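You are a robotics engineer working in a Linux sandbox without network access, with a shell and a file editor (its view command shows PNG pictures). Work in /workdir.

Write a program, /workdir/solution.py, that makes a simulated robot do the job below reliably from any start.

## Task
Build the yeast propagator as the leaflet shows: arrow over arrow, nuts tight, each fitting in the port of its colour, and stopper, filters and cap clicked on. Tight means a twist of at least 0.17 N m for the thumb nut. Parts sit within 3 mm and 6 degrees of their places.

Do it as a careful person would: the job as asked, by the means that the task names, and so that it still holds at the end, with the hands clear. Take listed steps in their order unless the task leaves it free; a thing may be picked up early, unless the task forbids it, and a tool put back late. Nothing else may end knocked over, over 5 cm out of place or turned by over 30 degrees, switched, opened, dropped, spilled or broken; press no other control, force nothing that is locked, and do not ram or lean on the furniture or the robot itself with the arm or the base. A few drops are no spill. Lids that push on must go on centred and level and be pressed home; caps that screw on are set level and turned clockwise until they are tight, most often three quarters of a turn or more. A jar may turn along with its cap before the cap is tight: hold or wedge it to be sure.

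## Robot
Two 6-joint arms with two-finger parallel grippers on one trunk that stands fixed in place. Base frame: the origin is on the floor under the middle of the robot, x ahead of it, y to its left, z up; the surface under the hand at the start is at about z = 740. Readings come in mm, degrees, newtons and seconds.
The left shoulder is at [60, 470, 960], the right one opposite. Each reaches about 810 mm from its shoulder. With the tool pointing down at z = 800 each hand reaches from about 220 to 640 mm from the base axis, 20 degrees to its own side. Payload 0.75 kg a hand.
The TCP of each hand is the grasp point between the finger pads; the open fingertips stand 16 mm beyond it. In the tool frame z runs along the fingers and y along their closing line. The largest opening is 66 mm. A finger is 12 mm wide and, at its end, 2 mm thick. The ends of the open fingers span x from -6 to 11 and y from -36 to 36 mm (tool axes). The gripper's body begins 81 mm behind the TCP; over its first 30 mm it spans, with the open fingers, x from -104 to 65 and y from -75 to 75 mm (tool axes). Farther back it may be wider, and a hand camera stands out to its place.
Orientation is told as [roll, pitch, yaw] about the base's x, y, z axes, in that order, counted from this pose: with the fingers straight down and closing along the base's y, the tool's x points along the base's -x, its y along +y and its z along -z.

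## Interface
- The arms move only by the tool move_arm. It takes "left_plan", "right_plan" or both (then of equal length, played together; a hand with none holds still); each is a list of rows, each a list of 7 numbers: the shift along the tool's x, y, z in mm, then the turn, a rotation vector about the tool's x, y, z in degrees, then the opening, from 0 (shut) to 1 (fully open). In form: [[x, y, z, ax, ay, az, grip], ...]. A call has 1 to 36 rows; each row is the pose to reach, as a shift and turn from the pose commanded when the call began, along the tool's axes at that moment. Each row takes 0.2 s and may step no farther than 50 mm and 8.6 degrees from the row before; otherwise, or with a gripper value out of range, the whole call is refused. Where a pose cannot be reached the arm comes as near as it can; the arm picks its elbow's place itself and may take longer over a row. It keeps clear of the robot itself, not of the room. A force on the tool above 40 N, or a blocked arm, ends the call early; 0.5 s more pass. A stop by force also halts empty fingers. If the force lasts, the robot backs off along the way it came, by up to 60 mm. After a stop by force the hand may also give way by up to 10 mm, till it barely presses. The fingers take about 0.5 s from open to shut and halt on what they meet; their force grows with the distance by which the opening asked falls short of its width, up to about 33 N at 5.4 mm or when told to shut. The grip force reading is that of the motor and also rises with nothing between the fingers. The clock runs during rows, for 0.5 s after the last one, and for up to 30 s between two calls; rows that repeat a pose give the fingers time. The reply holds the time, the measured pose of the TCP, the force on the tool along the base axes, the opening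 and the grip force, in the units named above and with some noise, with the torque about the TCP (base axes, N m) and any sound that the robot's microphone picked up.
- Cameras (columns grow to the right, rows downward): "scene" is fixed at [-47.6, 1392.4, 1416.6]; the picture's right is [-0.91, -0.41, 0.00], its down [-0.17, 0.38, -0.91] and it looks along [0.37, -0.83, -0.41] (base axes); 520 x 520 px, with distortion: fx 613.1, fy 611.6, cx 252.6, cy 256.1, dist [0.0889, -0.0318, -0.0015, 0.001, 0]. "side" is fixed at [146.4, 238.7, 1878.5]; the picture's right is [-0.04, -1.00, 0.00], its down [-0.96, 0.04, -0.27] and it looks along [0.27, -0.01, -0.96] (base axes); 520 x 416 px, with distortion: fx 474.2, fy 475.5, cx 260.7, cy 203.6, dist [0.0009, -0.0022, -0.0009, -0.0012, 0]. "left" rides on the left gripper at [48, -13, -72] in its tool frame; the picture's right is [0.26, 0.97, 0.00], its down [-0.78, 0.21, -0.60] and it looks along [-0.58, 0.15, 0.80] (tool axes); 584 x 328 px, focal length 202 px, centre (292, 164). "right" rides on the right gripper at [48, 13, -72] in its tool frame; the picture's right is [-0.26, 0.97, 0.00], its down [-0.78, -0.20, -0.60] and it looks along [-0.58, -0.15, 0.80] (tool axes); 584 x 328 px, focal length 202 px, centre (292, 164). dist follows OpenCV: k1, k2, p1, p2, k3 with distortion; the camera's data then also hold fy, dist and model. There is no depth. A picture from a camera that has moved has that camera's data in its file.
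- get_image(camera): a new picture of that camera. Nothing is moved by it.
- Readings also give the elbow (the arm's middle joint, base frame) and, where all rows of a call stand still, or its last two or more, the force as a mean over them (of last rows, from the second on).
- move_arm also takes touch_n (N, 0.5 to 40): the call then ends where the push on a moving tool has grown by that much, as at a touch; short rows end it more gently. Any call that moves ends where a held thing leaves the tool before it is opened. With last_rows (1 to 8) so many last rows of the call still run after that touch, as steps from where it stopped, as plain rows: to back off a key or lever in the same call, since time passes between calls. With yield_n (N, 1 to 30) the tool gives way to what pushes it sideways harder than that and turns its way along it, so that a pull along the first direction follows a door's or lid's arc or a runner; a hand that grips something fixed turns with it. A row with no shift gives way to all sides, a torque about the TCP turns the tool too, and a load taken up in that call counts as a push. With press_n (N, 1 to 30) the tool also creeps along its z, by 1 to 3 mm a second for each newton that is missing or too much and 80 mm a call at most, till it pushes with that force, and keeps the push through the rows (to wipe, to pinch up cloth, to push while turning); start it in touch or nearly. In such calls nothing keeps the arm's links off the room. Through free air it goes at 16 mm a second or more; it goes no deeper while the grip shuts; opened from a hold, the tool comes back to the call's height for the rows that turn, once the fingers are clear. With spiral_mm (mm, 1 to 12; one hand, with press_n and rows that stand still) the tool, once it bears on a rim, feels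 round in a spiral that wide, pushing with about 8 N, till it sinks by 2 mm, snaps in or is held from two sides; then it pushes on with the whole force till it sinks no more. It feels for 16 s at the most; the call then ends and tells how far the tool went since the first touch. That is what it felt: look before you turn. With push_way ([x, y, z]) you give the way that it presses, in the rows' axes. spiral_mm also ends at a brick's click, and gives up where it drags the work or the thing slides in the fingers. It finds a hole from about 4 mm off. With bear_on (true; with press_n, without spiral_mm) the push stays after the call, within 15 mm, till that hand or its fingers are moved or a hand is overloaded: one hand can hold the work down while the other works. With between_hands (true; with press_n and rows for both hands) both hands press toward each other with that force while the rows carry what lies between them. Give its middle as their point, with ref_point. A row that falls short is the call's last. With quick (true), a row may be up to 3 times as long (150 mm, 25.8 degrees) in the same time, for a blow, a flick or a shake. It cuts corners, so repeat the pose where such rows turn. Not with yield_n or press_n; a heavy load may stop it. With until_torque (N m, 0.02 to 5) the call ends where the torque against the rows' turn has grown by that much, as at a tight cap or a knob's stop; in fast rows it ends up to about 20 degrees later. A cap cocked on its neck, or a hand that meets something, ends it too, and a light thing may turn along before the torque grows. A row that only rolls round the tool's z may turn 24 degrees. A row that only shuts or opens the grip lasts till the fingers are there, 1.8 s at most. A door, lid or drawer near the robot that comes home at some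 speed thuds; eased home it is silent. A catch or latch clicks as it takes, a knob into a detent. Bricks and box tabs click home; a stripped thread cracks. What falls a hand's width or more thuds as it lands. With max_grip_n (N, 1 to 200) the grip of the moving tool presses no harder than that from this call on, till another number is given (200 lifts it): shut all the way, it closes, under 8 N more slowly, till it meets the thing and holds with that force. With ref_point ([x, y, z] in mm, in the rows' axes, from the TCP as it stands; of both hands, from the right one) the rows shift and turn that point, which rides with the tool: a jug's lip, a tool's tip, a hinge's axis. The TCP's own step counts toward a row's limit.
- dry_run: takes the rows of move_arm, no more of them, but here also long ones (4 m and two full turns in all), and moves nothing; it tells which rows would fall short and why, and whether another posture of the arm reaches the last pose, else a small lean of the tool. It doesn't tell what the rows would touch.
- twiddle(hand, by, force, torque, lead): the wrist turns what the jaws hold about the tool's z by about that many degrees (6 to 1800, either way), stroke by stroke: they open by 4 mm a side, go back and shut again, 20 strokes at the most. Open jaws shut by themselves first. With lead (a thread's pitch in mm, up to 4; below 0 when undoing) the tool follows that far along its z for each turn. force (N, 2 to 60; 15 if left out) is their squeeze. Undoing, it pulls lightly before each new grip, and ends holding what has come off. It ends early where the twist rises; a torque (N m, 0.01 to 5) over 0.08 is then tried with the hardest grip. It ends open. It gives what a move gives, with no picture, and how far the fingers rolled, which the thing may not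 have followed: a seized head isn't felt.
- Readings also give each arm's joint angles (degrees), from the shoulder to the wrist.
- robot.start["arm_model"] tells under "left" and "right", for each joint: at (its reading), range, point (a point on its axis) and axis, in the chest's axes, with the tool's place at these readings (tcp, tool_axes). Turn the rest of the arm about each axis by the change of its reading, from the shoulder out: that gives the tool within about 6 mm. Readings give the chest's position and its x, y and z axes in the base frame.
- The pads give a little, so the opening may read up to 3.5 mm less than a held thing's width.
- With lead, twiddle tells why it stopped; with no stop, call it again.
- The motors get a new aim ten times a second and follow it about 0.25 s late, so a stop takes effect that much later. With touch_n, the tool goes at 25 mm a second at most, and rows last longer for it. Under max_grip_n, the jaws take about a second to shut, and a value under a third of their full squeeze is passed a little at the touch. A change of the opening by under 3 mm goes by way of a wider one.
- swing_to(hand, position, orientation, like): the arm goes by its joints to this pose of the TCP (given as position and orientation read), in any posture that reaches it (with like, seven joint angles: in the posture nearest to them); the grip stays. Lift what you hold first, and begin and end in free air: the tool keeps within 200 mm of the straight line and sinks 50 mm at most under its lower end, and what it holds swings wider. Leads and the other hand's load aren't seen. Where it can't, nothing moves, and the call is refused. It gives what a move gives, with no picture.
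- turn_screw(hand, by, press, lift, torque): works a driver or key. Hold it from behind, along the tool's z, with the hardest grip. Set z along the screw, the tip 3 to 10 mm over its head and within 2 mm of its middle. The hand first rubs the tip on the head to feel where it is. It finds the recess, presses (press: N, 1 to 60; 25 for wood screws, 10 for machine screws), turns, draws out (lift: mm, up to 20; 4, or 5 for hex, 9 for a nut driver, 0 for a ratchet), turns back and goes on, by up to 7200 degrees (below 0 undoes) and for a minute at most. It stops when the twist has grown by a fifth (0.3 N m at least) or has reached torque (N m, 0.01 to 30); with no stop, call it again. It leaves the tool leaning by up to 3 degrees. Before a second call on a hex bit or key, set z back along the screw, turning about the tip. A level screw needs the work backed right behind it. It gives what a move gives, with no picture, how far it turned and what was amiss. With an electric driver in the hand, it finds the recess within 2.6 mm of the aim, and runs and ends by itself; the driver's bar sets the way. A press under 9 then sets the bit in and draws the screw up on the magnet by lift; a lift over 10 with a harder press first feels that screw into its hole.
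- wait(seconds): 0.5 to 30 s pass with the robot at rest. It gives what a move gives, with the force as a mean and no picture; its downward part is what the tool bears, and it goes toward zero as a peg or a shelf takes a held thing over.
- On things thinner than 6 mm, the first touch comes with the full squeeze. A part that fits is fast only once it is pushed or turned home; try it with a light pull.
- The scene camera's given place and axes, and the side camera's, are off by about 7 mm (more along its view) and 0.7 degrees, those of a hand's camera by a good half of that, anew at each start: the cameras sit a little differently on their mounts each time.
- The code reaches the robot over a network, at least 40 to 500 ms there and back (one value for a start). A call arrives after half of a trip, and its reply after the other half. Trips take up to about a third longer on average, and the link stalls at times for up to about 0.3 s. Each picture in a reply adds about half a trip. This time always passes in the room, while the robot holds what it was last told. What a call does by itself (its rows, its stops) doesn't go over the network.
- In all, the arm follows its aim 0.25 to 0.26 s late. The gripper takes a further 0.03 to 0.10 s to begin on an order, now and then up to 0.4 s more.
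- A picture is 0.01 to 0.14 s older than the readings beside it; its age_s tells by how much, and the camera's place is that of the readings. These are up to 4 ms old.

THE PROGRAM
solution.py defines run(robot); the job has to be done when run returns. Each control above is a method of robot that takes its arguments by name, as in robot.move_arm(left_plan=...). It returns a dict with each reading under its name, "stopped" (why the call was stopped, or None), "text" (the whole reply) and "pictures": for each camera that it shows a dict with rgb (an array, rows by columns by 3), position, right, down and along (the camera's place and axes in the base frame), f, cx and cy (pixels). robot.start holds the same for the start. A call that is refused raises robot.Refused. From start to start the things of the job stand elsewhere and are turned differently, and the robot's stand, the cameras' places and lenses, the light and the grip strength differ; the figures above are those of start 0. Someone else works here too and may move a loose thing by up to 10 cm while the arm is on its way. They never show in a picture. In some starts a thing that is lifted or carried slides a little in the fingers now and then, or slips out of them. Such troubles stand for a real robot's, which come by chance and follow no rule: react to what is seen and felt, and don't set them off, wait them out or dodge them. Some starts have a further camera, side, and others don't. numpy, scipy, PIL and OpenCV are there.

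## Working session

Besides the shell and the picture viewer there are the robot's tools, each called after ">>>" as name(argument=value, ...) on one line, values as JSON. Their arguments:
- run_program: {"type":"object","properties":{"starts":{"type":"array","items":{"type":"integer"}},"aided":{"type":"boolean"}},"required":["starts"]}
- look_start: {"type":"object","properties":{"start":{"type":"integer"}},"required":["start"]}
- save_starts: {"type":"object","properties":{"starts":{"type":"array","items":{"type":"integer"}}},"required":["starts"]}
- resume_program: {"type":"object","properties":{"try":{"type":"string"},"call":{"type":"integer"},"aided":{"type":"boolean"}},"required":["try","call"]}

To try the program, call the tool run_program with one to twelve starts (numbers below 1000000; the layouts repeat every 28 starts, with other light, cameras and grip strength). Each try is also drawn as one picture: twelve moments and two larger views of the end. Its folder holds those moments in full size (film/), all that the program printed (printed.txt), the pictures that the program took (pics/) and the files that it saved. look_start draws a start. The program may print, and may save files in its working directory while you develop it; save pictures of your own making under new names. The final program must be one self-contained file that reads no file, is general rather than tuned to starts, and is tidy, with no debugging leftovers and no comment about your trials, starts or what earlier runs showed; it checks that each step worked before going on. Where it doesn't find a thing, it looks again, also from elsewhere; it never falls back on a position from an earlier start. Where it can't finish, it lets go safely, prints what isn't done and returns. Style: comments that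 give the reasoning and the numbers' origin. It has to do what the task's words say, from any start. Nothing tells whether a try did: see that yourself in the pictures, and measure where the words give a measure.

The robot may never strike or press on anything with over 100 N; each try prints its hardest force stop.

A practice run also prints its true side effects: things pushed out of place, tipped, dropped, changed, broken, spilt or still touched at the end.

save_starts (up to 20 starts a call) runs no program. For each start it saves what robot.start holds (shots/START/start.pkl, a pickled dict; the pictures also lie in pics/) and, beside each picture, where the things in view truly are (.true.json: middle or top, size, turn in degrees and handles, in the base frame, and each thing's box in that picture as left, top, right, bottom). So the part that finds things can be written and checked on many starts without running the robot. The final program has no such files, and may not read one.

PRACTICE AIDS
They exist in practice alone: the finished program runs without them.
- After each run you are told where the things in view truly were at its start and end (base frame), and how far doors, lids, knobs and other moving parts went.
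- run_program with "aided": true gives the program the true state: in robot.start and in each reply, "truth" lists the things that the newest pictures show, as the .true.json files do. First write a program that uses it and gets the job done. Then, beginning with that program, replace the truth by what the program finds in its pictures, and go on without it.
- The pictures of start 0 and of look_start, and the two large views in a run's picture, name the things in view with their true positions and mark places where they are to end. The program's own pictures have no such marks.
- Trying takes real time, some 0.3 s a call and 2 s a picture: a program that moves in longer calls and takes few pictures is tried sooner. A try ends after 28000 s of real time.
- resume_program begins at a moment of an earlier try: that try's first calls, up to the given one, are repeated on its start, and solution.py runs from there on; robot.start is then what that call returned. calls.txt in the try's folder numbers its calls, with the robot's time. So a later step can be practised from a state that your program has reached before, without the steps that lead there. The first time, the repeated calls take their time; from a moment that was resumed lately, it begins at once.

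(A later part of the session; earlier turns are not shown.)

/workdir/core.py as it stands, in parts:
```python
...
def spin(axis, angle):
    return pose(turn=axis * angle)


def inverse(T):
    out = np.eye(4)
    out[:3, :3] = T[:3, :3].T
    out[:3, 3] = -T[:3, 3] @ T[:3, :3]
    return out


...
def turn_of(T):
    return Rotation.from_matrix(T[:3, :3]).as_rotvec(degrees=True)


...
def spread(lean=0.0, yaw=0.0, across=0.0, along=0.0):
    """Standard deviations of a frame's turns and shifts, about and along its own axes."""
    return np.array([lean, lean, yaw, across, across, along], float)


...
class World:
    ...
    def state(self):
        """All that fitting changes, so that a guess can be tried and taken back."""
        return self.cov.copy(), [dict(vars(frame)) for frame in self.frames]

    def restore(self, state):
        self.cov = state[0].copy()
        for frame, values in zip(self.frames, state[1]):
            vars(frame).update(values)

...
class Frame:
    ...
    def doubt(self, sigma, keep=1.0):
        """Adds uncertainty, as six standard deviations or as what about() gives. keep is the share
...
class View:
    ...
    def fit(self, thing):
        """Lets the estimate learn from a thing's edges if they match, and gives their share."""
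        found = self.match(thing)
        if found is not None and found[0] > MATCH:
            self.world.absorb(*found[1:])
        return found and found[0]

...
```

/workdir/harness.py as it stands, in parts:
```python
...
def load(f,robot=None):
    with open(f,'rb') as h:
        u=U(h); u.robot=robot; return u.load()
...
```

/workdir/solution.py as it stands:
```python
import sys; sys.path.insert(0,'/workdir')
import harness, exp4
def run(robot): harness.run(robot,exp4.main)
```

View /workdir/v/a.png

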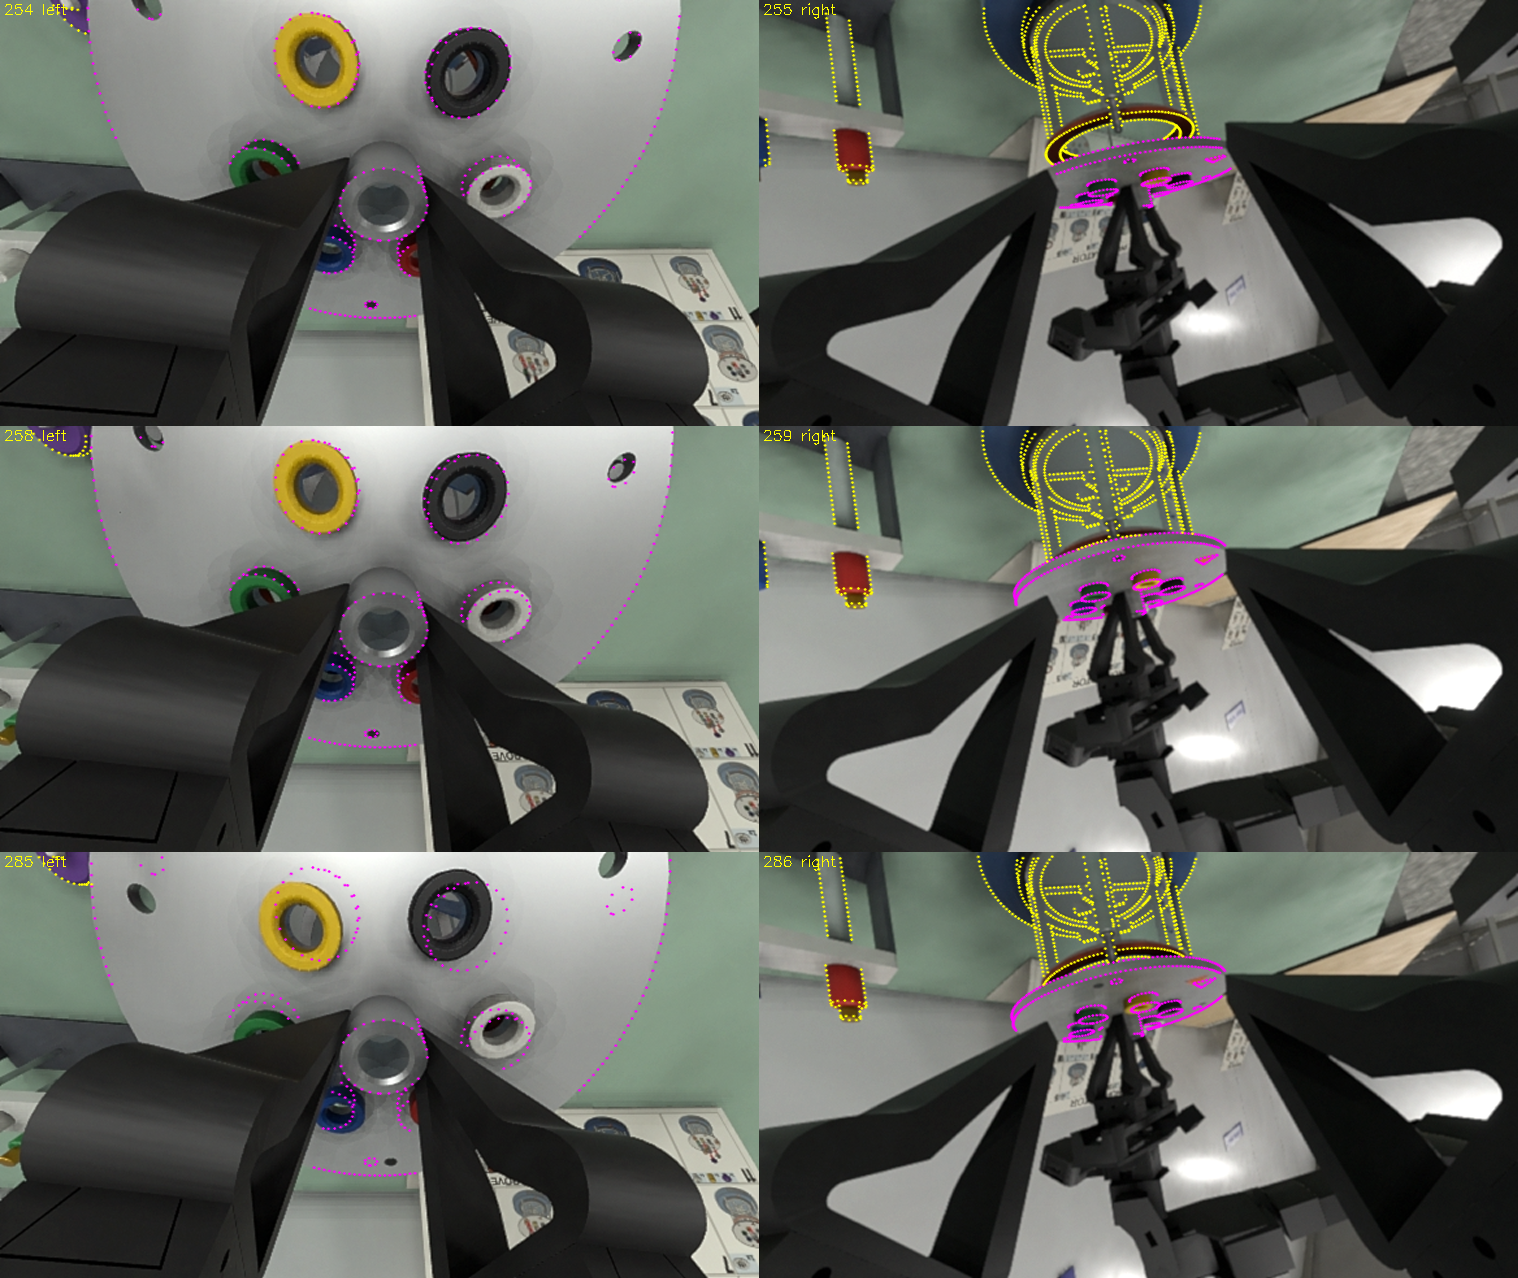

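```bash
cd /workdir; cat > cl.py <<'E'
"""cl.py run from to : the calls"""
import sys,glob,pickle,numpy as np
np.set_printoptions(precision=1,suppress=True,linewidth=200)
calls=pickle.load(open(glob.glob(f'runs/{sys.argv[1]}*/calls.pkl')[0],'rb'))
side=sys.argv[4] if len(sys.argv)>4 else None
for n,name,kw,o in calls:
    if int(sys.argv[2])<=n<=int(sys.argv[3]) and name!='get_image':
        s=kw.get('hand') or ('left' if 'left_plan' in kw else 'right')
        if side and s!=side: continue
        p=kw.get(s+'_plan')
        print(n,name,s,len(p) if p else '',np.array(p[-1]) if p else '','->',o[s+'_position'],o[s+'_orientation'],o[s+'_joint angles'],o[s+'_grip_width'],o[s+'_wrist_force'],o['stopped'] or '')
E
python cl.py 038_start33 724 760; echo; python cl.py 038_start34 965 1003 right
```

```text
724 move_arm right 20 [ 183.1  -38.6 -431.8   17.1   47.8   33.4    1. ] -> [290.0, -327.1, 1077.5] [2.1, -1.1, 28.5] [30.3, -17.5, 0.0, 105.0, 2.0, 91.3, 1.8] 66.0 [5.3, 2.5, 2.3] 
725 move_arm left 17 [ 220.3  185.9 -239.3  -10.    26.7  -34.4    0.4] -> [296.4, 515.7, 1079.3] [-2.7, -1.4, 9.3] [-13.3, -23.1, 0.0, 109.4, 2.8, 92.6, -3.9] 26.9 [3.1, 1.3, 0.9] 
726 move_arm right 21 [-339.5   73.   183.1    3.5  -73.1    5.4    0.5] -> [550.6, -99.1, 903.1] [9.3, -73.2, 13.5] [43.2, 34.7, 0.0, 100.4, 37.1, -33.1, -23.6] 29.9 [-3.4, -3.3, 3.0] 
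728 move_arm right 8 [ 1.6 -1.9 45.4  0.1  0.4  0.   0.5] -> [589.0, -82.0, 889.0] [9.4, -73.0, 13.5] [41.5, 42.0, 0.0, 88.9, 38.3, -28.7, -26.5] 29.9 [-4.3, -4.1, 2.3] 
730 swing_to right   -> [590.1, -84.6, 878.9] [9.4, -72.9, 14.7] [40.7, 42.9, 0.0, 89.4, 33.3, -28.9, -22.3] 29.9 [1.7, 1.0, 1.6] 
731 swing_to right   -> [588.9, -81.5, 865.2] [7.8, -73.1, 14.9] [41.6, 45.1, 0.0, 88.4, 36.2, -31.1, -24.2] 29.9 [-4.8, -4.6, 4.1] 
732 move_arm right 4 [-6.2 -0.8 -2.2 -0.1  0.   0.3  0. ] -> [589.3, -81.2, 865.6] [8.1, -73.2, 14.5] [41.6, 45.2, 0.0, 88.3, 36.3, -31.1, -24.2] 16.3 [-0.5, 0.4, -0.2] 
733 move_arm right 12 [-119.2    6.3  -33.9   -0.4   -1.1    0.7    0. ] -> [588.8, -82.1, 974.1] [9.0, -72.6, 13.7] [41.5, 32.5, 0.0, 87.1, 57.7, -20.9, -47.6] 16.3 [0.2, 1.0, -4.3] 
735 move_arm right 20 [ 136.7  151.9 -171.3  -63.3    2.5  -18.4    0. ] -> [346.5, -13.6, 908.1] [7.8, -74.3, 80.4] [43.2, 28.7, 0.0, 112.1, -62.6, -50.5, 37.7] 16.3 [4.3, 3.3, -4.1] 
737 move_arm left 25 [  32.6 -495.2  119.4   26.6  -19.8   96.2    0.3] -> [344.0, 21.0, 977.6] [0.0, -30.5, -89.9] [50.8, 19.8, 0.0, 84.1, 23.3, 53.9, -49.3] 19.7 [-2.9, 4.6, -0.2] 
740 move_arm left 7 [ 1.5 -0.4 32.  -0.  -0.  -0.9  0.3] -> [345.5, 6.5, 949.4] [-0.5, -30.3, -88.8] [51.8, 23.6, 0.0, 83.7, 23.7, 50.5, -48.8] 19.7 [-2.6, 4.3, 0.0] 
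743 swing_to left   -> [343.5, -1.1, 948.1] [0.4, -29.5, -88.7] [53.1, 24.6, 0.0, 82.1, 21.4, 50.4, -45.9] 19.7 [-3.8, 4.7, 0.7] 
744 move_arm left 7 [13.8 -0.7 16.4  1.8 -0.6 -0.3  0.3] -> [344.5, -0.6, 932.8] [-0.5, -30.5, -89.2] [52.4, 25.7, 0.0, 83.7, 24.5, 48.4, -49.8] 19.7 [-0.2, -0.3, 2.3] 
745 move_arm left 7 [-21.1  -0.9 -28.9  -2.4  -0.4   0.8   0.3] -> [344.1, -1.4, 948.3] [0.7, -29.5, -88.6] [53.2, 24.5, 0.0, 82.1, 21.0, 50.2, -45.5] 19.7 [1.5, -0.2, -3.8] 
746 move_arm left 7 [21.3 -0.5 28.8  2.4  0.4 -0.9  0.3] -> [344.5, -0.8, 932.5] [-0.6, -30.6, -89.0] [52.4, 25.7, 0.0, 83.8, 24.6, 48.2, -49.8] 19.7 [0.9, -0.5, 1.4] 
747 move_arm left 7 [-21.1  -1.4 -28.8  -2.4  -0.4   1.    0.3] -> [343.8, -1.5, 948.5] [0.7, -29.5, -88.9] [53.2, 24.6, 0.0, 82.1, 21.2, 50.3, -45.9] 19.7 [0.5, -1.9, -2.8] 
748 move_arm left 7 [21.2 -0.4 28.7  2.3  0.4 -1.   0.3] -> [343.8, -1.4, 933.7] [-0.5, -30.5, -89.2] [52.5, 25.6, 0.0, 83.6, 24.4, 48.5, -49.6] 19.7 [0.1, -1.7, 1.5] 
749 move_arm left 7 [-20.9  -1.4 -28.7  -2.3  -0.4   1.    0.3] -> [343.4, -1.4, 947.9] [0.6, -29.5, -88.9] [53.2, 24.5, 0.0, 82.2, 21.2, 50.2, -45.9] 19.7 [1.2, -1.0, -3.1] 
750 move_arm left 7 [21.3 -0.1 28.8  2.3  0.4 -1.1  0.3] -> [343.9, -2.0, 931.9] [-0.8, -30.3, -88.6] [52.6, 25.9, 0.0, 83.5, 24.2, 48.5, -49.0] 19.7 [0.1, -0.6, 2.2] 
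753 move_arm left 4 [-6.5  0.4 -7.4 -0.5 -0.4  0.3  0. ] -> [342.7, -1.5, 931.7] [-1.1, -30.2, -88.6] [52.6, 25.9, 0.0, 83.5, 24.4, 48.8, -49.0] 16.5 [-3.5, 2.9, 0.3] 
754 wait right   -> [344.0, -13.9, 911.9] [8.2, -74.5, 80.2] [43.3, 28.1, 0.0, 112.5, -62.7, -50.6, 38.0] 16.3 [1.2, 2.3, -2.3] 
755 move_arm left 3 [ 0.4 -1.  -0.3  0.3  0.1 -0.   0.4] -> [343.1, -1.4, 931.9] [-1.1, -30.1, -88.7] [52.5, 25.9, 0.0, 83.4, 24.3, 48.9, -49.1] 28.4 [2.1, -3.7, -0.5] 
756 move_arm left 5 [-26.3  -0.3 -43.3  -0.4  -0.9   0.6   0.4] -> [342.6, -0.9, 972.5] [-1.0, -29.9, -88.8] [52.5, 23.6, 0.0, 79.0, 22.1, 55.2, -45.8] 28.4 [0.3, -1.0, -3.5] 
757 move_arm right 11 [-132.9    5.4  -36.8   -0.2   -0.4   -0.4    0. ] -> [345.9, -17.9, 982.4] [13.0, -68.6, 76.5] [42.8, 17.5, 0.0, 108.1, -83.7, -44.0, 64.9] 16.3 [11.7, 9.0, -28.8] 
758 move_arm left 23 [ 394.1  -44.8 -352.2  -27.5   20.6  -96.3    0.4] -> [294.2, 516.6, 1079.9] [-2.6, -1.5, 9.9] [-13.5, -23.5, 0.0, 109.6, 2.7, 92.6, -3.5] 28.4 [3.6, 0.3, 1.1] 
759 move_arm right 15 [167.7  46.9  72.5  20.    1.6   7.    0. ] -> [296.5, 15.8, 882.6] [8.1, -73.9, 60.0] [61.6, 28.5, 0.0, 120.7, -9.4, -43.5, 7.3] 16.3 [0.7, -0.4, 1.7] 

965 move_arm right 5 [-38.3  -0.9 -12.2  -0.   -0.4   0.1   0. ] -> [626.0, -153.3, 897.2] [-2.4, -72.7, 29.5] [30.1, 38.8, 0.0, 93.0, 7.2, -24.5, -6.4] 24.9 [5.8, 2.7, -5.2] 
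967 move_arm right 19 [  42.9  260.2 -183.4  -61.3   -1.9  -17.5    0. ] -> [341.7, -7.2, 909.9] [-4.3, -73.5, 94.7] [43.8, 28.7, 0.0, 110.8, -65.3, -49.7, 36.7] 24.6 [3.6, 4.0, -4.5] 
988 move_arm right 3 [ 3.4 -2.3 -0.7  0.4  0.9 -0.1  0.7] -> [341.9, -10.1, 913.3] [-5.1, -73.6, 95.3] [43.6, 28.0, 0.0, 111.2, -65.6, -49.8, 36.8] 44.6 [-1.3, -0.2, 0.0] 
989 move_arm right 6 [ -5.2   2.1 -51.9  -0.1  -0.4  -0.3   0.7] -> [341.8, -56.4, 928.4] [-5.6, -73.8, 95.7] [38.2, 22.1, 0.0, 118.5, -69.4, -53.7, 36.6] 44.6 [4.0, 2.8, -2.8] 
993 move_arm right 17 [ -75.8 -113.   151.4   20.6   22.8   11.8    1. ] -> [516.2, 27.3, 966.6] [-32.4, -61.3, 83.7] [47.4, 34.7, 0.0, 80.0, -28.4, -0.8, 11.8] 65.6 [-2.6, -6.9, 1.9] 
994 wait right   -> [516.3, 27.4, 966.7] [-32.4, -61.3, 83.7] [47.4, 34.7, 0.0, 79.9, -28.4, -0.8, 11.8] 65.6 [-1.9, -5.2, 1.3] 
996 move_arm right 5 [  9.3 -96.  -55.1  19.  -13.6  -5.6   1. ] -> [516.5, 27.6, 966.8] [-32.6, -61.3, 83.9] [47.4, 34.7, 0.0, 79.9, -28.3, -0.7, 11.6] 65.6 [-1.6, -3.9, 1.3] 
998 move_arm right 12 [ -9.8 108.2  22.8 -19.   13.6   5.6   1. ] -> [446.9, 107.0, 934.0] [-0.9, -49.6, 68.2] [53.2, 44.8, 0.0, 58.2, 21.5, 30.0, -28.7] 65.6 [-5.4, -7.5, 0.1] 
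999 wait right   -> [447.0, 107.1, 934.1] [-0.9, -49.7, 68.2] [53.2, 44.8, 0.0, 58.2, 21.5, 30.0, -28.7] 65.6 [-6.2, -6.8, 0.1] 
1001 move_arm right 3 [ 3.4  1.6  0.5 -0.2  0.  -0.5  1. ] -> [444.4, 106.5, 928.8] [-0.6, -49.3, 68.7] [53.1, 44.9, 0.0, 58.9, 22.8, 29.9, -30.4] 65.6 [-1.3, -0.2, -0.4] 
1003 move_arm right 8 [-21.4  -3.1 -16.1   0.8  -1.8   0.1   1. ] -> [446.3, 104.4, 938.8] [-0.7, -49.7, 68.2] [53.0, 43.9, 0.0, 58.9, 22.0, 30.2, -29.3] 65.6 [0.7, 1.0, -3.0] 
```

```bash
cd /workdir; cat sumr.py; python sumr.py 038 | cut -c1-330 | head -90; grep -h "thud\|out of reach\|leaves\|left the" runs/03[78]*/log.txt | cut -c1-200 | head -20
```

```text
"""one summary per run dir"""
import sys,glob,re,collections
for d in sorted(sum((glob.glob(f'/workdir/runs/{r}*') for r in sys.argv[1:]),[])):
    L=open(d+'/log.txt').read().split('\n'); pk=collections.Counter(); ev=[]; downs=0; last=''
    for l in L:
        if ' PECK ' in l: pk[re.match(r' *\d+ PECK (.*) \d+ \[',l).group(1)]+=1
        if ' down ' in l and ' off ' in l: downs+=1
        if 'TROUBLE' in l: ev.append(l.strip().replace("TROUBLE Trouble(",'')[:95])
        if 'TEXT' in l and 'snap' not in l and 'stopped' not in l: ev.append(l.strip()[:80])
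        if 'Error' in l: ev.append(l.strip()[:80])
        if ' END ' in l: last=l.strip()
    print(d.split('/')[-1],last,'downs',downs,'snaps',sum('heard: snap' in l for l in L),'pecks',{k:v for k,v in pk.items() if v>2})
    for e in ev[:8]: print('    ',e)
038_start32 1156 END t 2297.70 real 4768 downs 148 snaps 4 pecks {}
038_start33 767 END t 1246.30 real 3186 downs 76 snaps 1 pecks {'baffle cage': 3}
     753 'the fingers closed to 16.5 mm on the air pipe')
038_start34 1023 END t 1897.00 real 4372 downs 115 snaps 1 pecks {}
     993 TEXT move_arm right hand out of reach, approached as far as the arm can: row
     993 'the right arm fell short of its goal')
     996 TEXT move_arm right hand out of reach, approached as far as the arm can: row
     998 'the right arm fell short of its goal')
     1003 'the right arm fell short of its goal')
     1008 'the right arm fell short of its goal')
     1013 'the right arm fell short of its goal')
038_start35 1273 END t 1885.80 real 4601 downs 151 snaps 4 pecks {'vessel': 3}
     1167 'the air filter is not where it was')
038_start36 741 END t 1018.90 real 2121 downs 208 snaps 0 pecks {'head plate': 70}
     371 'the head plate does not enter')
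     496 'the head plate does not enter')
     643 'the head plate does not enter')
     730 'the left arm was stopped: stopped (left hand): the force on the tool passed its limit at 4
     734 'the left arm was stopped: stopped in row 3 (left hand): the force on the tool passed its l
     737 'the left arm was stopped: stopped in row 5 (left hand): the force on the tool passed its l
038_start37 1217 END t 1751.40 real 4202 downs 133 snaps 4 pecks {}
     82 'the baffle cage is not where it was')
038_start38 1210 END t 2089.70 real 4877 downs 131 snaps 4 pecks {'gasket': 3}
     46 'the vessel is not where it was')
038_start39 1085 END t 1754.70 real 4458 downs 123 snaps 4 pecks {}
 793 TEXT move_arm heard: thud, thud
 993 TEXT move_arm right hand out of reach, approached as far as the arm can: row 9 (row 9: the arm can't take that pose from this posture; short by 9.0 mm and 3.0 degrees)
 996 TEXT move_arm right hand out of reach, approached as far as the arm can: row 1 (row 1: the arm can't take that pose from this posture; short by 34.0 mm and 8.0 degrees)
```

```bash
cd /workdir; python - <<'E'
import pickle,glob,numpy as np
for d in sorted(glob.glob('runs/038*')):
    c=pickle.load(open(d+'/calls.pkl','rb'))
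    o=c[-1][3]; n=len(c); ni=sum(x[1]=='get_image' for x in c)
    print(d,n,'imgs',ni,'t',max(x[3].get('t',0) for x in c),'real',round(o['real']),'cpu',round(o['cpu']))
calls=pickle.load(open('runs/038_start33/calls.pkl','rb'))
for n,name,kw,o in calls:
    if 735<=n<=756 and 'right_position' in o: print(n,name,o['right_position'],o['right_orientation'],o['right_wrist_force'],o['left_wrist_force'])
E
grep -h "closed left .*\(pipe\|probe\|condenser\)" runs/03[78]*/log.txt | cut -c1-120
```

```text
runs/038_start32 1156 imgs 305 t 2297.7 real 4768 cpu 58
runs/038_start33 767 imgs 183 t 1246.3 real 3186 cpu 39
runs/038_start34 1023 imgs 261 t 1897.0 real 4372 cpu 50
runs/038_start35 1273 imgs 338 t 1885.8 real 4601 cpu 62
runs/038_start36 741 imgs 123 t 1018.9 real 2121 cpu 26
runs/038_start37 1217 imgs 328 t 1751.4 real 4202 cpu 61
runs/038_start38 1210 imgs 340 t 2089.7 real 4877 cpu 61
runs/038_start39 1085 imgs 297 t 1754.7 real 4458 cpu 55
735 move_arm [346.5, -13.6, 908.1] [7.8, -74.3, 80.4] [4.3, 3.3, -4.1] [2.4, 0.6, 1.0]
737 move_arm [345.6, -14.1, 909.1] [7.8, -74.3, 80.5] [2.7, 2.5, -3.8] [-2.9, 4.6, -0.2]
740 move_arm [345.3, -14.2, 909.4] [7.7, -74.4, 80.6] [2.9, 1.8, -3.6] [-2.6, 4.3, 0.0]
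743 swing_to [345.2, -14.2, 909.6] [7.7, -74.4, 80.6] [2.7, 2.5, -4.4] [-3.8, 4.7, 0.7]
744 move_arm [345.0, -14.2, 909.9] [7.7, -74.4, 80.7] [2.6, 2.8, -3.0] [-0.2, -0.3, 2.3]
745 move_arm [344.8, -14.2, 910.2] [7.6, -74.4, 80.7] [2.3, 2.5, -3.5] [1.5, -0.2, -3.8]
746 move_arm [344.6, -14.1, 910.3] [7.6, -74.4, 80.8] [3.3, 2.7, -2.1] [0.9, -0.5, 1.4]
747 move_arm [344.5, -14.1, 910.6] [7.5, -74.5, 80.9] [1.9, 2.0, -2.1] [0.5, -1.9, -2.8]
748 move_arm [344.8, -14.2, 911.0] [7.5, -74.5, 80.9] [2.2, 3.0, -2.4] [0.1, -1.7, 1.5]
749 move_arm [344.7, -14.2, 911.2] [7.4, -74.5, 81.0] [1.9, 1.5, -2.6] [1.2, -1.0, -3.1]
750 move_arm [344.6, -14.2, 911.5] [7.3, -74.5, 81.1] [1.3, 0.5, -1.8] [0.1, -0.6, 2.2]
753 move_arm [344.0, -13.9, 911.8] [8.3, -74.5, 80.1] [0.7, 1.3, -1.5] [-3.5, 2.9, 0.3]
754 wait [344.0, -13.9, 911.9] [8.2, -74.5, 80.2] [1.2, 2.3, -2.3] [-3.5, 3.1, 0.4]
755 move_arm [344.0, -13.9, 912.1] [7.8, -74.6, 80.6] [0.3, 1.4, -2.5] [2.1, -3.7, -0.5]
756 move_arm [344.0, -13.9, 912.2] [7.8, -74.6, 80.7] [1.3, 1.1, -2.3] [0.3, -1.0, -3.5]
 736 closed left sample pipe 6.70 21.20 at [-0.55  0.12  0.7 ]
 786 closed left air pipe 6.70 20.70 at [ 0.42  0.49 -0.22]
 836 closed left temperature probe 16.50 20.70 at [-1.73  0.21  1.58]
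 913 closed left oxygen probe 17.00 20.90 at [-0.74  0.05  3.12]
 943 closed left acidity probe 16.60 21.30 at [-0.18 -0.33 -0.23]
 991 closed left condenser 24.90 21.50 at [-0.53  0.22  0.15]
 691 closed left sample pipe 6.20 33.00 at [ 0.93 -0.05  0.52]
 753 closed left air pipe 6.80 33.30 at [-0.51  0.01  1.06]
 703 closed left sample pipe 6.60 31.00 at [-0.22 -0.4   0.44]
 758 closed left air pipe 6.40 31.40 at [-0.28 -0.1   1.79]
 812 closed left temperature probe 16.50 30.90 at [2.19 0.23 3.36]
 860 closed left oxygen probe 16.50 30.80 at [-0.32  0.29  2.77]
 890 closed left acidity probe 16.40 31.70 at [-0.51 -0.62  0.55]
 934 closed left condenser 24.60 31.10 at [-1.21  0.2  -0.7 ]
 736 closed left sample pipe 6.60 32.80 at [-0.9  -0.56  0.16]
 795 closed left air pipe 6.60 32.80 at [-0.57 -0.37  0.74]
 858 closed left temperature probe 16.70 33.00 at [-2.86 -0.02 -0.2 ]
 918 closed left oxygen probe 16.40 32.60 at [-2.82 -0.52  0.69]
 952 closed left acidity probe 16.40 32.60 at [0.31 0.18 0.58]
1013 closed left condenser 24.90 32.80 at [-3.26 -0.25 -0.3 ]
 697 closed left sample pipe 6.60 33.10 at [-1.04  0.38  1.51]
 753 closed left air pipe 16.50 33.40 at [-2.03 -0.16 -3.13]
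 739 closed left sample pipe 6.80 33.30 at [-1.04 -0.18  0.18]
 795 closed left air pipe 6.90 32.80 at [-1.24  0.01  1.03]
 849 closed left temperature probe 16.50 33.20 at [-0.15 -0.17  1.49]
 901 closed left oxygen probe 16.40 33.10 at [0.93 0.56 3.56]
 933 closed left acidity probe 16.40 33.20 at [-0.17 -0.47  1.47]
 987 closed left condenser 24.70 33.40 at [-4.16 -0.07  1.54]
 807 closed left sample pipe 6.50 32.60 at [0.6  0.1  1.14]
 862 closed left air pipe 6.70 33.00 at [ 0.92 -0.72  1.18]
 923 closed left temperature probe 16.70 32.90 at [-0.29 -0.18  1.95]
 983 closed left oxygen probe 16.30 32.50 at [-0.96 -0.52  2.96]
1039 closed left acidity probe 16.30 32.50 at [-0.95 -0.82  2.57]
1089 closed left condenser 24.90 33.00 at [-1.27 -0.33 -0.55]
 798 closed left sample pipe 6.70 22.40 at [-0.22  0.59  0.41]
 850 closed left air pipe 6.60 23.00 at [-1.23  0.16  0.73]
 900 closed left temperature probe 16.30 22.40 at [-0.47  0.74  3.51]
 952 closed left oxygen probe 16.90 21.60 at [0.29 0.73 4.46]
1002 closed left acidity probe 16.80 22.60 at [0.63 0.56 4.19]
1058 closed left condenser 24.80 22.20 at [-2.28  0.4  -0.9 ]
 797 closed left sample pipe 6.80 28.90 at [1.05 0.12 0.08]
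 843 closed left air pipe 6.50 29.50 at [-0.68 -0.06  1.62]
 893 closed left temperature probe 16.50 29.80 at [-0.91  0.4   1.71]
 943 closed left oxygen probe 17.10 28.60 at [-1.72  0.39  1.15]
 999 closed left acidity probe 16.30 28.80 at [-0.8   0.07  1.48]
1047 closed left condenser 25.10 28.80 at [-1.46 -0.18 -0.86]
 724 closed left sample pipe 6.50 33.20 at [-0.64 -0.46  0.8 ]
 770 closed left air pipe 6.40 33.20 at [-0.03 -0.    0.83]
 826 closed left temperature probe 16.50 33.00 at [-1.71 -0.34  2.14]
 881 closed left oxygen probe 16.60 33.40 at [-2.56 -0.25  0.86]
 913 closed left acidity probe 16.30 33.10 at [-0.65 -0.35 -0.78]
 957 closed left condenser 24.90 33.60 at [-0.57 -0.25  0.25]
```

```bash
cd /workdir; cat > t21.py <<'E'
import sys,glob,harness,numpy as np
import core as c
run=sys.argv[1]; name=sys.argv[2]
ref=None
for f in sorted(glob.glob(f'runs/{run}*/snap/[0-9]*.pkl')):
    n=int(f[-8:-4])
    if not int(sys.argv[3])<=n<=int(sys.argv[4]): continue
    rig,x=harness.load(f)
    if not isinstance(x,tuple): continue
    vs,wary=x; t=rig.parts[name]
    if t is not rig.left.held: continue
    for v in vs: v.__dict__.pop('image',None)
    if ref is None: ref=t.local.copy()
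    best=None; st=rig.world.state()
    for yaw in range(-180,180,6):
        rig.world.restore(st); t.local=t.local@c.spin(c.Z,yaw); t.doubt(c.spread(1,3,1,2))
        s=vs[0].fit(t) or 0
        if best is None or s>best[0]: best=(s,t.local.copy())
    d=c.inverse(ref)@best[1]
    print(n,round(best[0],2),d[:3,3].round(1),c.turn_of(d).round(1))
E
python t21.py 038_start36 'head plate' 250 741
```

```text
251 0.9 [-0.2  0.   0.4] [-0.1 -0.5  0.1]
255 0.89 [-0.2  0.   0.4] [-0.1 -0.5  0.1]
259 0.89 [0.1 0.  0.2] [-0.4 -1.9  1.1]
286 0.89 [ 0.8 -0.2  0.6] [-1.  -2.3  8. ]
309 0.89 [ 0.6 -0.2  1.1] [-1.  -2.5  8. ]
334 0.89 [ 0.6 -0.2  1.5] [-1.3 -2.8  8.1]
378 0.89 [ 0.  -0.   1.1] [-0.9 -2.8  7.9]
382 0.89 [-0.1 -0.   1.1] [-0.8 -2.2  7.9]
415 0.89 [-0.5  0.   1.3] [-0.9 -2.2  8. ]
444 0.89 [-0.8  0.1  1.2] [-0.9 -2.2  7.9]
467 0.89 [-0.9  0.1  1.7] [-0.9 -2.7  7.9]
503 0.89 [-1.7  0.3  1.3] [-0.6 -2.   8.1]
507 0.89 [-1.7  0.2  1.1] [-0.9 -1.6  8. ]
546 0.88 [-2.   0.2  1.5] [-1.  -1.8  7.9]
577 0.89 [-2.4  0.3  1.4] [-1.1 -2.1  8. ]
614 0.87 [-2.9  0.4  1. ] [-1.2 -2.2  8. ]
650 0.89 [-3.3  0.5  0.9] [-0.8 -2.2  7.8]
654 0.87 [-3.5  0.5  0.6] [-0.8 -1.9  8. ]
689 0.87 [-3.9  0.6  1.4] [-1.1 -2.2  8. ]
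```

```bash
cd /workdir; ./lg 038_start36 715 741 | cut -c1-150; grep -h "moved" runs/03[78]*/log.txt | awk '{$1=""; print}' | sed -E 's/ +/ /g' | cut -c1-100 | sort | awk '{print}' | head -120
```

```text
 716 down left off [.44 -.48 -2.41] [.04 .17 .1] F [25.5 -18.7 -2.2] run [.8 -1.21 5.27 -2. -4.07 2.] [.2 .3 -15.] [-1.7 1.2 -1.4]
 718 down left off [-.16 -.68 -2.94] [.32 .02 .01] F [27.6 -20.7 -2.2] run [.8 -1.21 5.27 -2. -4.07 2.] [.2 .3 -15.] [-1.7 1.2 -1.4]
 720 down left off [-.68 .18 -3.84] [.21 .54 -.01] F [29.8 -21.7 -2.1] run [.8 -1.21 5.27 -2. -4.07 2.] [.2 .3 -15.] [-1.7 1.2 -1.4]
 722 down left off [-.18 .2 -1.81] [.03 .17 -.09] F [26.6 -19.7 -1.1] run [.8 -1.21 5.27 -2. -4.07 2.] [.2 .3 -15.] [-1.7 1.2 -1.4]
 723 PECK head plate 8 [.32 1.51] 2.38 lean .17 F -2.7
 725 down left off [-.02 .68 -.02] [.03 .17 -.17] F [25.6 -19.9 -1.8] run [.8 -.96 4.78 -2. -3.82 2.] [.2 .3 -15.] [-1.7 1.2 -1.4]
 727 down left off [-.1 -.39 .11] [.18 -.25 .35] F [24.4 -19.4 -3.2] run [.8 -.96 4.78 -2. -3.82 2.] [.2 .3 -15.] [-1.7 1.2 -1.4]
 728 PECK head plate 9 [-1.05 1.67] 1.86 lean .31 F 3.2
 730 TEXT swing_to stopped (left hand): the force on the tool passed its limit at 40 N (the readings are from after the stop); the commanded pose is n
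 730 TROUBLE Trouble('the left arm was stopped: stopped (left hand): the force on the tool passed its limit at 40 N (the readings are from after the s
 732 TEXT move_arm stopped in row 4 (left hand): the force on the tool passed its limit at 40 N (the readings are from after the stop); the commanded 
 732 seat head plate 21.57
 732 travel right 0 20 50
 733 r off [-3.23 -2.63 3.86] F [3.9 2.3 2.8]
 733 travel left 938.56 -1 14
 734 TEXT move_arm stopped in row 3 (left hand): the force on the tool passed its limit at 40 N (the readings are from after the stop); the commanded 
 734 TROUBLE Trouble('the left arm was stopped: stopped in row 3 (left hand): the force on the tool passed its limit at 40 N (the readings are from af
 736 TEXT move_arm stopped in row 4 (left hand): the force on the tool passed its limit at 40 N (the readings are from after the stop); the commanded 
 736 travel left 0 10 12
 737 TEXT move_arm stopped in row 5 (left hand): the force on the tool passed its limit at 40 N (the readings are from after the stop); the commanded 
 737 TROUBLE Trouble('the left arm was stopped: stopped in row 5 (left hand): the force on the tool passed its limit at 40 N (the readings are from af
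 739 l off [4.45 .07 10.31] F [31.0 -21.8 -2.1]
 740 r off [-1.54 -.46 -.55] F [-2.0 -1.7 -3.8]
 740 travel left 0 20 43
 741 l off [-10.57 .77 5.55] F [4.3 .6 -1.0]
 741 END t 1018.9 real 2121
 REFUSED swing_to it found no way there; nothing moved
 REFUSED swing_to it found no way there; nothing moved
 REFUSED swing_to it found no way there; nothing moved
 REFUSED swing_to it found no way there; nothing moved
 REFUSED swing_to it found no way there; nothing moved
 REFUSED swing_to it found no way there; nothing moved
 REFUSED swing_to it found no way there; nothing moved
 REFUSED swing_to it found no way there; nothing moved
 REFUSED swing_to it found no way there; nothing moved
 REFUSED swing_to it found no way there; nothing moved
 REFUSED swing_to it found no way there; nothing moved
 REFUSED swing_to it found no way there; nothing moved
 REFUSED swing_to it found no way there; nothing moved
 REFUSED swing_to it found no way there; nothing moved
 REFUSED swing_to it found no way there; nothing moved
 REFUSED swing_to it found no way there; nothing moved
 REFUSED swing_to it found no way there; nothing moved
 REFUSED swing_to it found no way there; nothing moved
 REFUSED swing_to it found no way there; nothing moved
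 REFUSED swing_to it found no way there; nothing moved
 REFUSED swing_to it found no way there; nothing moved
 REFUSED swing_to it found no way there; nothing moved
 REFUSED swing_to it found no way there; nothing moved
 REFUSED swing_to it found no way there; nothing moved
 REFUSED swing_to it found no way there; nothing moved
 REFUSED swing_to it found no way there; nothing moved
 REFUSED swing_to it found no way there; nothing moved
 REFUSED swing_to it found no way there; nothing moved
 REFUSED swing_to it found no way there; nothing moved
 REFUSED swing_to it found no way there; nothing moved
 REFUSED swing_to it found no way there; nothing moved
 REFUSED swing_to it found no way there; nothing moved
 REFUSED swing_to it found no way there; nothing moved
 REFUSED swing_to it found no way there; nothing moved
 REFUSED swing_to it found no way there; nothing moved
 REFUSED swing_to it found no way there; nothing moved
 REFUSED swing_to it found no way there; nothing moved
 REFUSED swing_to it found no way there; nothing moved
 REFUSED swing_to it found no way there; nothing moved
 REFUSED swing_to it found no way there; nothing moved
 REFUSED swing_to it found no way there; nothing moved
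 REFUSED swing_to it found no way there; nothing moved
 REFUSED swing_to it found no way there; nothing moved
 REFUSED swing_to it found no way there; nothing moved
 REFUSED swing_to it found no way there; nothing moved
 REFUSED swing_to it found no way there; nothing moved
 REFUSED swing_to it found no way there; nothing moved
 REFUSED swing_to it found no way there; nothing moved
 REFUSED swing_to it found no way there; nothing moved
 REFUSED swing_to it found no way there; nothing moved
 REFUSED swing_to it found no way there; nothing moved
 REFUSED swing_to it found no way there; nothing moved
 REFUSED swing_to it found no way there; nothing moved
 REFUSED swing_to it found no way there; nothing moved
 REFUSED swing_to it found no way there; nothing moved
 REFUSED swing_to it found no way there; nothing moved
 REFUSED swing_to it found no way there; nothing moved
 REFUSED swing_to it found no way there; nothing moved
 REFUSED swing_to it found no way there; nothing moved
 REFUSED swing_to it found no way there; nothing moved
 REFUSED swing_to it found no way there; nothing moved
 REFUSED swing_to it found no way there; nothing moved
 REFUSED swing_to it found no way there; nothing moved
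 REFUSED swing_to it found no way there; nothing moved
 REFUSED swing_to it found no way there; nothing moved
 REFUSED swing_to it found no way there; nothing moved
 REFUSED swing_to it found no way there; nothing moved
 REFUSED swing_to it found no way there; nothing moved
 REFUSED swing_to it found no way there; nothing moved
 REFUSED swing_to it found no way there; nothing moved
 REFUSED swing_to it found no way there; nothing moved
 REFUSED swing_to it found no way there; nothing moved
 REFUSED swing_to it found no way there; nothing moved
 REFUSED swing_to it found no way there; nothing moved
 REFUSED swing_to it found no way there; nothing moved
 REFUSED swing_to it found no way there; nothing moved
 REFUSED swing_to it found no way there; nothing moved
 REFUSED swing_to it found no way there; nothing moved
 REFUSED swing_to it found no way there; nothing moved
 REFUSED swing_to it found no way there; nothing moved
 REFUSED swing_to it found no way there; nothing moved
 REFUSED swing_to it found no way there; nothing moved
 REFUSED swing_to it found no way there; nothing moved
 REFUSED swing_to it found no way there; nothing moved
 REFUSED swing_to it found no way there; nothing moved
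 REFUSED swing_to it found no way there; nothing moved
 REFUSED swing_to it found no way there; nothing moved
 REFUSED swing_to it found no way there; nothing moved
 REFUSED swing_to it found no way there; nothing moved
 REFUSED swing_to it found no way there; nothing moved
 REFUSED swing_to it found no way there; nothing moved
 REFUSED swing_to it found no way there; nothing moved
 REFUSED swing_to it found no way there; nothing moved
 REFUSED swing_to it found no way there; nothing moved
 REFUSED swing_to it found no way there; nothing moved
 REFUSED swing_to it found no way there; nothing moved
 REFUSED swing_to it found no way there; nothing moved
 REFUSED swing_to it found no way there; nothing moved
 REFUSED swing_to it found no way there; nothing moved
 REFUSED swing_to it found no way there; nothing moved
 REFUSED swing_to it found no way there; nothing moved
 REFUSED swing_to it found no way there; nothing moved
 REFUSED swing_to it found no way there; nothing moved
 REFUSED swing_to it found no way there; nothing moved
 REFUSED swing_to it found no way there; nothing moved
 REFUSED swing_to it found no way there; nothing moved
 REFUSED swing_to it found no way there; nothing moved
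 REFUSED swing_to it found no way there; nothing moved
 REFUSED swing_to it found no way there; nothing moved
 REFUSED swing_to it found no way there; nothing moved
 REFUSED swing_to it found no way there; nothing moved
 REFUSED swing_to it found no way there; nothing moved
 REFUSED swing_to it found no way there; nothing moved
 REFUSED swing_to it found no way there; nothing moved
 REFUSED swing_to it found no way there; nothing moved
 REFUSED swing_to it found no way there; nothing moved
 REFUSED swing_to it found no way there; nothing moved
 REFUSED swing_to it found no way there; nothing moved
 REFUSED swing_to it found no way there; nothing moved
 REFUSED swing_to it found no way there; nothing moved
```

```bash
cd /workdir; grep " moved [a-z]" runs/03[78]*/log.txt | grep -v REFUSED | sed -E 's/runs\/03._start//; s/\/log.txt://; s/ +/ /g; s/\[ /[/g' | cut -c1-110; cat plan.py
```

```text
28 62 moved vessel 0.30 0.69 [3.95 13.9 -13.47] [7.6 -2.63 -0.24]
28 702 moved stopper 0.56 0.92 [1.42 -0.43 -4.17] [-0.19 -0.75 0. ]
281060 moved air pipe 0.63 0.76 [-0.38 -0.48 0.7 ] [-0.32 0.06 -0. ]
281088 moved condenser 0.57 0.72 [-1.05 -2.23 1.77] [-1.38 1.08 0.05]
29 129 moved impeller 1 0.61 0.80 [0.61 0.09 -0.5 ] [0.1 -0.17 7.48]
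29 780 moved air pipe 0.37 0.52 [-0.26 -0.33 -12.24] [0.14 -0.81 -0.01]
29 780 moved air pipe 0.52 0.58 [0.17 -0.53 -12.33] [-1.02 -1.96 -0.04]
29 783 moved air pipe 0.36 0.53 [0.65 -0.48 -11.87] [-1.43 -4. -0.11]
29 783 moved air pipe 0.53 0.59 [-0.19 -2.93 -11.05] [-0.49 -4.93 -1.94]
29 786 moved air pipe 0.32 0.66 [0.21 -0.15 -10.77] [1.16 -4.12 4.26]
30 64 moved vessel 0.48 0.64 [-0.96 -8.12 7.32] [-4.91 -0.51 -1.3 ]
30 99 moved baffle cage 0.52 0.85 [2.08 0.95 -0.02] [0.95 -0.37 -0.25]
30 156 moved impeller 1 0.36 0.65 [0.88 2.72 3.96] [-1.9 -0.75 0.99]
30 223 moved impeller 2 0.43 0.87 [2.46 0.42 0.76] [0.46 0.5 -0.02]
32 122 moved impeller 1 0.62 0.94 [2.51 -0.48 0. ] [0. 0. -5.16]
32 997 moved condenser 0.55 0.71 [0.21 0.45 1.35] [2.95 -1.13 -0.03]
33 212 moved gasket 0.40 0.92 [-0.03 0.11 -6.52] [0.88 -0.6 -0.06]
33 212 moved gasket 0.92 0.93 [0.05 0.08 -6.44] [0.92 -0.67 -0. ]
34 203 moved gasket 0.41 0.72 [0.38 -0.15 -5.45] [0.35 -0.52 0.1 ]
34 203 moved gasket 0.72 0.95 [0.44 0.44 -8.02] [2.91 -0.87 0.07]
34 968 moved condenser 0.64 0.76 [-0.07 1.08 -2.76] [0.96 0.35 -0. ]
341016 moved condenser 0.49 0.79 [1.19 -0.8 -6.06] [0.35 0.71 0.03]
37 491 moved nut 3 0.41 0.63 [-0.23 0.45 0.47] [-2.02 -1.97 0.02]
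37 491 moved nut 3 0.63 0.75 [-0.66 0.69 1.19] [-2.22 -2.06 0.03]
371113 moved cap 0.59 0.86 [0.59 -0.54 0.05] [-3.34 -1.74 -0.02]
371121 moved cap 0.52 0.82 [-0.66 -0.48 1.73] [0.23 -0.05 -0.01]
38 325 moved nut 1 0.64 0.78 [1.26 -1.46 0.83] [-3.31 -2.5 0.04]
"""offline dry run of all plans on the true layouts"""
import sys,types,pickle,time,traceback,harness,lay
import core as c, numpy as np
from core import *
np.set_printoptions(precision=0)
def build(s):
    d=pickle.load(open(f'shots/{s}/start.pkl','rb')); job=Job(types.SimpleNamespace(start=d,Refused=KeyError)); P=job.parts
    T=lay.things(s); cnt={}
    N={'propagator stand':('stand',90),'culture vessel':('vessel',0),'vessel gasket':('gasket',0),'head plate':('head plate',90),'baffle cage':('baffle cage',45),'impeller':('impeller ',0),'thumb nut':('nut ',0),'acidity probe':('rack',0)}
    for t in T:
        if t['name'] in N:
            n,o=N[t['name']]
            if n[-1]==' ': cnt[n]=cnt.get(n,0)+1; n+=str(cnt[n])
            P[n].local=pose((*t['centre'][:2],TABLE),Z*(t['yaw']+o))
    if not P['rack'].local[2,3]:
        t=[t for t in T if t['name']=='exhaust condenser'][0]; P['rack'].local=pose((*t['centre'][:2],TABLE),Z*t['yaw'])@pose(-230*X)
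    job.world.things+=[t for t in P.values() if t.pose[2,3]>700]
    rng=np.random.default_rng(s+SEED)
    for t in P.values():
        if t.pose[2,3]<700:
            pts=np.vstack([carry(k.pose,k.shape.skin) for k in job.world.things])
            while True:
                p=rng.uniform((430,P['stand'].pose[1,3]-430),(550,P['stand'].pose[1,3]-120))
                g=norm(pts[:,:2]-p,axis=1).min()
                if 40<g<(55 if HARD else 200) and carry(inverse(P['rack'].pose),(*p,0))[1]*0==0 and (carry(inverse(P['rack'].pose),(*p,0))[1]<0 or carry(inverse(P['rack'].pose),(*p,0))[0]<-40): break
            t.local=pose((*p,TABLE)); job.world.things.append(t)
    for a in job.both: a.read(a.solve(PARKED[a.side])[0],OPEN)
    return job
def one(s):
    job=build(s); out=[]; st=dict(gap=99,spare=99,n=0)
    def follow(arm,path,**o):
        pts=job.obstacles(arm,skip=[st['thing']]); q=arm.chain.q
        for T in path:
            q,sp=arm.solve(T,q[3]); st['spare']=min(st['spare'],sp)
            if not((q>LOWEST).all() and (q<HIGHEST).all()): out.append(f'!LIMIT {arm.side} {q}')
            g=job.clearance(arm,T,arm.width,pts)
            if g<min(st['gap'],-.5):
                st['c'].append(f"@{traceback.extract_stack()[-2].name}/{traceback.extract_stack()[-3].name} {arm.side[0]} {T[:3,3]} {g:.0f} "+min(job.world.things,key=lambda t:99 if t is st['thing'] else job.clearance(arm,T,arm.width,carry(t.pose,t.shape.skin))).name)
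            st['gap']=min(st['gap'],g)
        arm.read(q,arm.opening or arm.width); st['n']+=len(path)+4
        return dict(text='click',left_wrist_torque=[0,0,.5])
    def grip(arm,o,**k):
        arm.opening=o; arm.width=o or arm.width-13
    def hop(arm,q,rate=0): follow(arm,[arm.place(q)])
    Arm.hop=hop; Job.check_seat=lambda *a:0
    def press(a,f,p): job.clicks+=1
    Arm.follow=follow; Arm.grip=grip; Arm.press=press
    job.look=lambda *a:1.0; job.report=lambda *a:0; job.twist=lambda r:(1,1); job.reply={'left_wrist_force':[0,0,0],'right_wrist_force':[0,0,0],'left_grasp_force':0,'right_grasp_force':0}
    def log(*a):
        if a[0]=='choose': st['c'].append(f"{a[1][0]}{min(a[3]):.0f}/{np.argmin(a[3])}")
        if a[0]=='seat': st['c'].append(f"s{a[2]:.0f}")
        if a[0]=='travel' and a[4]<min(a[3],3)-1: st['c'].append(f"T{a[4]}")
        if a[0]=='down' and '-d' in sys.argv: print(st['thing'].name,a[1],np.array2string(a[8],precision=1),a[9],a[10])
        if a[0]=='stroke': st['c'].append(f"k{a[2]}")
    c.log=log
    take=job.take
    def tk(arm,thing,hold,tool,lift):
        k=job.cost(arm,thing.pose@tool,lift,hold.opening,job.obstacles(arm,skip=[thing])); st['used']=max(st['used'],k); st['c'].append(f'<{arm.side[0]}{k:.0f}t{180-lean(tool):.0f}>'); take(arm,thing,hold,tool,lift)
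    job.take=tk
    t0=time.time()
    for step in BODY+NUTS+FITTINGS:
        st.update(thing=job.parts[step.name],gap=99,spare=99,c=[],used=0)
        try:
            job.mount(step)
            if step in NUTS: job.turns[step.name]=4.6; job.run_down(step)
        except Trouble as e:
            out.append(f'!{step.name}: {e} {st["c"]} {st["thing"].pose[:2,3]} {job.stand.pose[:2,3]} {job.parts["rack"].pose[:2,3]} {turn_of(job.parts["rack"].pose)}')
            for a in job.both: a.held=None; a.read(a.solve(PARKED[a.side])[0],OPEN)
            st['thing'].attach(job.parts[step.onto],spread(),job.parts[step.onto].pose@step.seat); continue
        bad=st['gap']<-.5 or st['spare']<5 or any(x[0] in 's' and float(x[1:].split('/')[0])>12 for x in st['c']) or st['used']>10
        out.append(('!' if bad else '')+step.name[:5]+':'+','.join(st['c'])+(f" gap{st['gap']:.0f} sp{st['spare']:.0f}" if bad else ''))
    return f"{s} t{time.time()-t0:.0f} rows{st['n']} "+' '.join(o for o in out if VERB or o[0]=='!')
VERB='-v' in sys.argv; HARD='-h' in sys.argv; SEED=100*('-s' in sys.argv)
if __name__=='__main__':
    from multiprocessing import Pool
    S=[int(a) for a in sys.argv[1:] if a[0]!='-'] or range(28)
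    for r in Pool(2).imap(one,S): print(r,flush=True)
```

```bash
cd /workdir; ls runs | tr '\n' ' '; echo; ls shots | tr '\n' ' '; du -sh runs; df -h . | tail -1; cat ed.py build.py; ./lg 038_start35 1160 1185 | cut -c1-150
```

```text
002_start1 004_start0 005_start0 006_start0 007_start0 008_start0 008_start1 008_start10 008_start12 008_start2 008_start22 008_start23 008_start24 008_start26 008_start3 008_start7 008_start8 009_start0 010_start0 011_start0 011_start22 011_start7 011_start8 012_start0 013_start0 014_start0 015_start0 016_start0 017_start0 018_start0 019_start0 020_start0 021_start1 021_start26 021_start3 021_start8 022_start26 023_start26 024_start26 025_start26 026_start26 027_start26 028_start8 029_start8 030_start8 031_start8 032_start8 033_start8 034_start8 035_start8 036_start8 037_start28 037_start29 037_start30 037_start31 038_start32 038_start33 038_start34 038_start35 038_start36 038_start37 038_start38 038_start39 
0 1 10 11 12 13 14 15 16 17 18 19 2 20 21 22 23 24 25 26 27 3 4 5 6 7 8 9 3.0G	runs
/dev/vda        252G  4.5G   77G   6% /
def sub(f,a,b,n=1):
    f=f if '/' in f else __import__('glob').glob(f'/workdir/src/{f}_*.py')[0]
    s=open(f).read(); assert s.count(a)>=1,(f,a); open(f,'w').write(s.replace(a,b,n))
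def between(f,a,b,new):
    f=__import__('glob').glob(f'/workdir/src/{f}_*.py')[0]
    s=open(f).read(); i=s.index(a); j=s.index(b,i) if b else len(s); open(f,'w').write(s[:i]+new+s[j:])
import glob,sys
def source(): return ''.join(open(f).read() for f in sorted(glob.glob('/workdir/src/[a-z]_*.py')))
def final(): return ''.join(l for l in source().splitlines(True) if '# DEBUG' not in l)
if __name__=='__main__':
    open('/workdir/core.py','w').write(source())
    if 'final' in sys.argv: open('/workdir/solution.py','w').write(final())
1161 l off [-.04 1.31 -3.28] F [-1.5 2.4 -3.6]
1163 look lr cap:0.81
1163 OFFSET cap [.22 -.83 1.23] [-.32 -.02 .01] w 24.9
1163 CHECKPOINT cap t 1727.3 real 4398
1163 travel right 0 20 50
1164 r off [-1.05 -2.27 2.77] F [3.5 2.3 1.0]
1164 choose left air filter [inf inf 45.39 33.85 11.7]
1164 travel left 0 14 15
1165 l off [.9 1.11 1.28] F [4.9 .2 2.0]
1165 choose left air filter [inf inf 40.63 33.86 12.12 6.32 6.61]
1165 choose right air filter [inf 5.82 2.34]
1165 travel right 0 14 16
1166 r off [-1.04 .85 -.99] F [-4.0 -6.2 .7]
1167 look r air filter:0.04
1167 TROUBLE Trouble('the air filter is not where it was')
1169 l off [.31 .22 -.28] F [-2.9 -1.3 -3.4]
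1170 r off [.18 -.55 -2.32] F [1.3 .2 -3.7]
1170 travel right 0 20 31
1171 r off [.16 -.04 -2.06] F [1.0 1.4 -3.3]
1172 travel right 0 20 50
1173 r off [.04 .32 -1.74] F [-5.8 -6.6 -1.6]
1174 travel right 0 20 50
1175 r off [.85 .47 -5.71] F [5.4 6.0 3.4]
1176 locate air filter [[.77 .85]]
1176 CHECKPOINT air filter t 1758.4 real 4431
1176 travel right 0 20 50
1177 r off [1.38 1.56 -.23] F [4.4 3.4 1.9]
1177 choose left air filter [inf inf inf inf inf]
1177 choose left air filter [inf inf inf inf inf inf inf]
1177 choose right air filter [2.68 1.15]
1177 travel right 0 20 45
1178 r off [.81 -1. 2.18] F [-2.9 -2.6 .9]
1179 look r air filter:0.9
1179 travel right 0 10 12
1180 r off [-.21 -1.48 -.76] F [-6.3 -5.3 2.4]
1181 look r air filter:0.93
1183 down right off [-1.2 .27 -1.23] [-.05 .22 -.06] F [-.1 -.2 1.5] run [.8 1.14 .9 -2.55 -2.51 2.21] [-.4 .3 -15.] [-1.2 -1.6 -.3]
1185 down right off [.16 .33 .56] [.01 .14 -.16] F [1.3 .9 2.2] run [.8 1.14 .9 -2.55 -2.51 2.21] [-.4 .3 -15.] [-1.2 -1.6 -.3]
```

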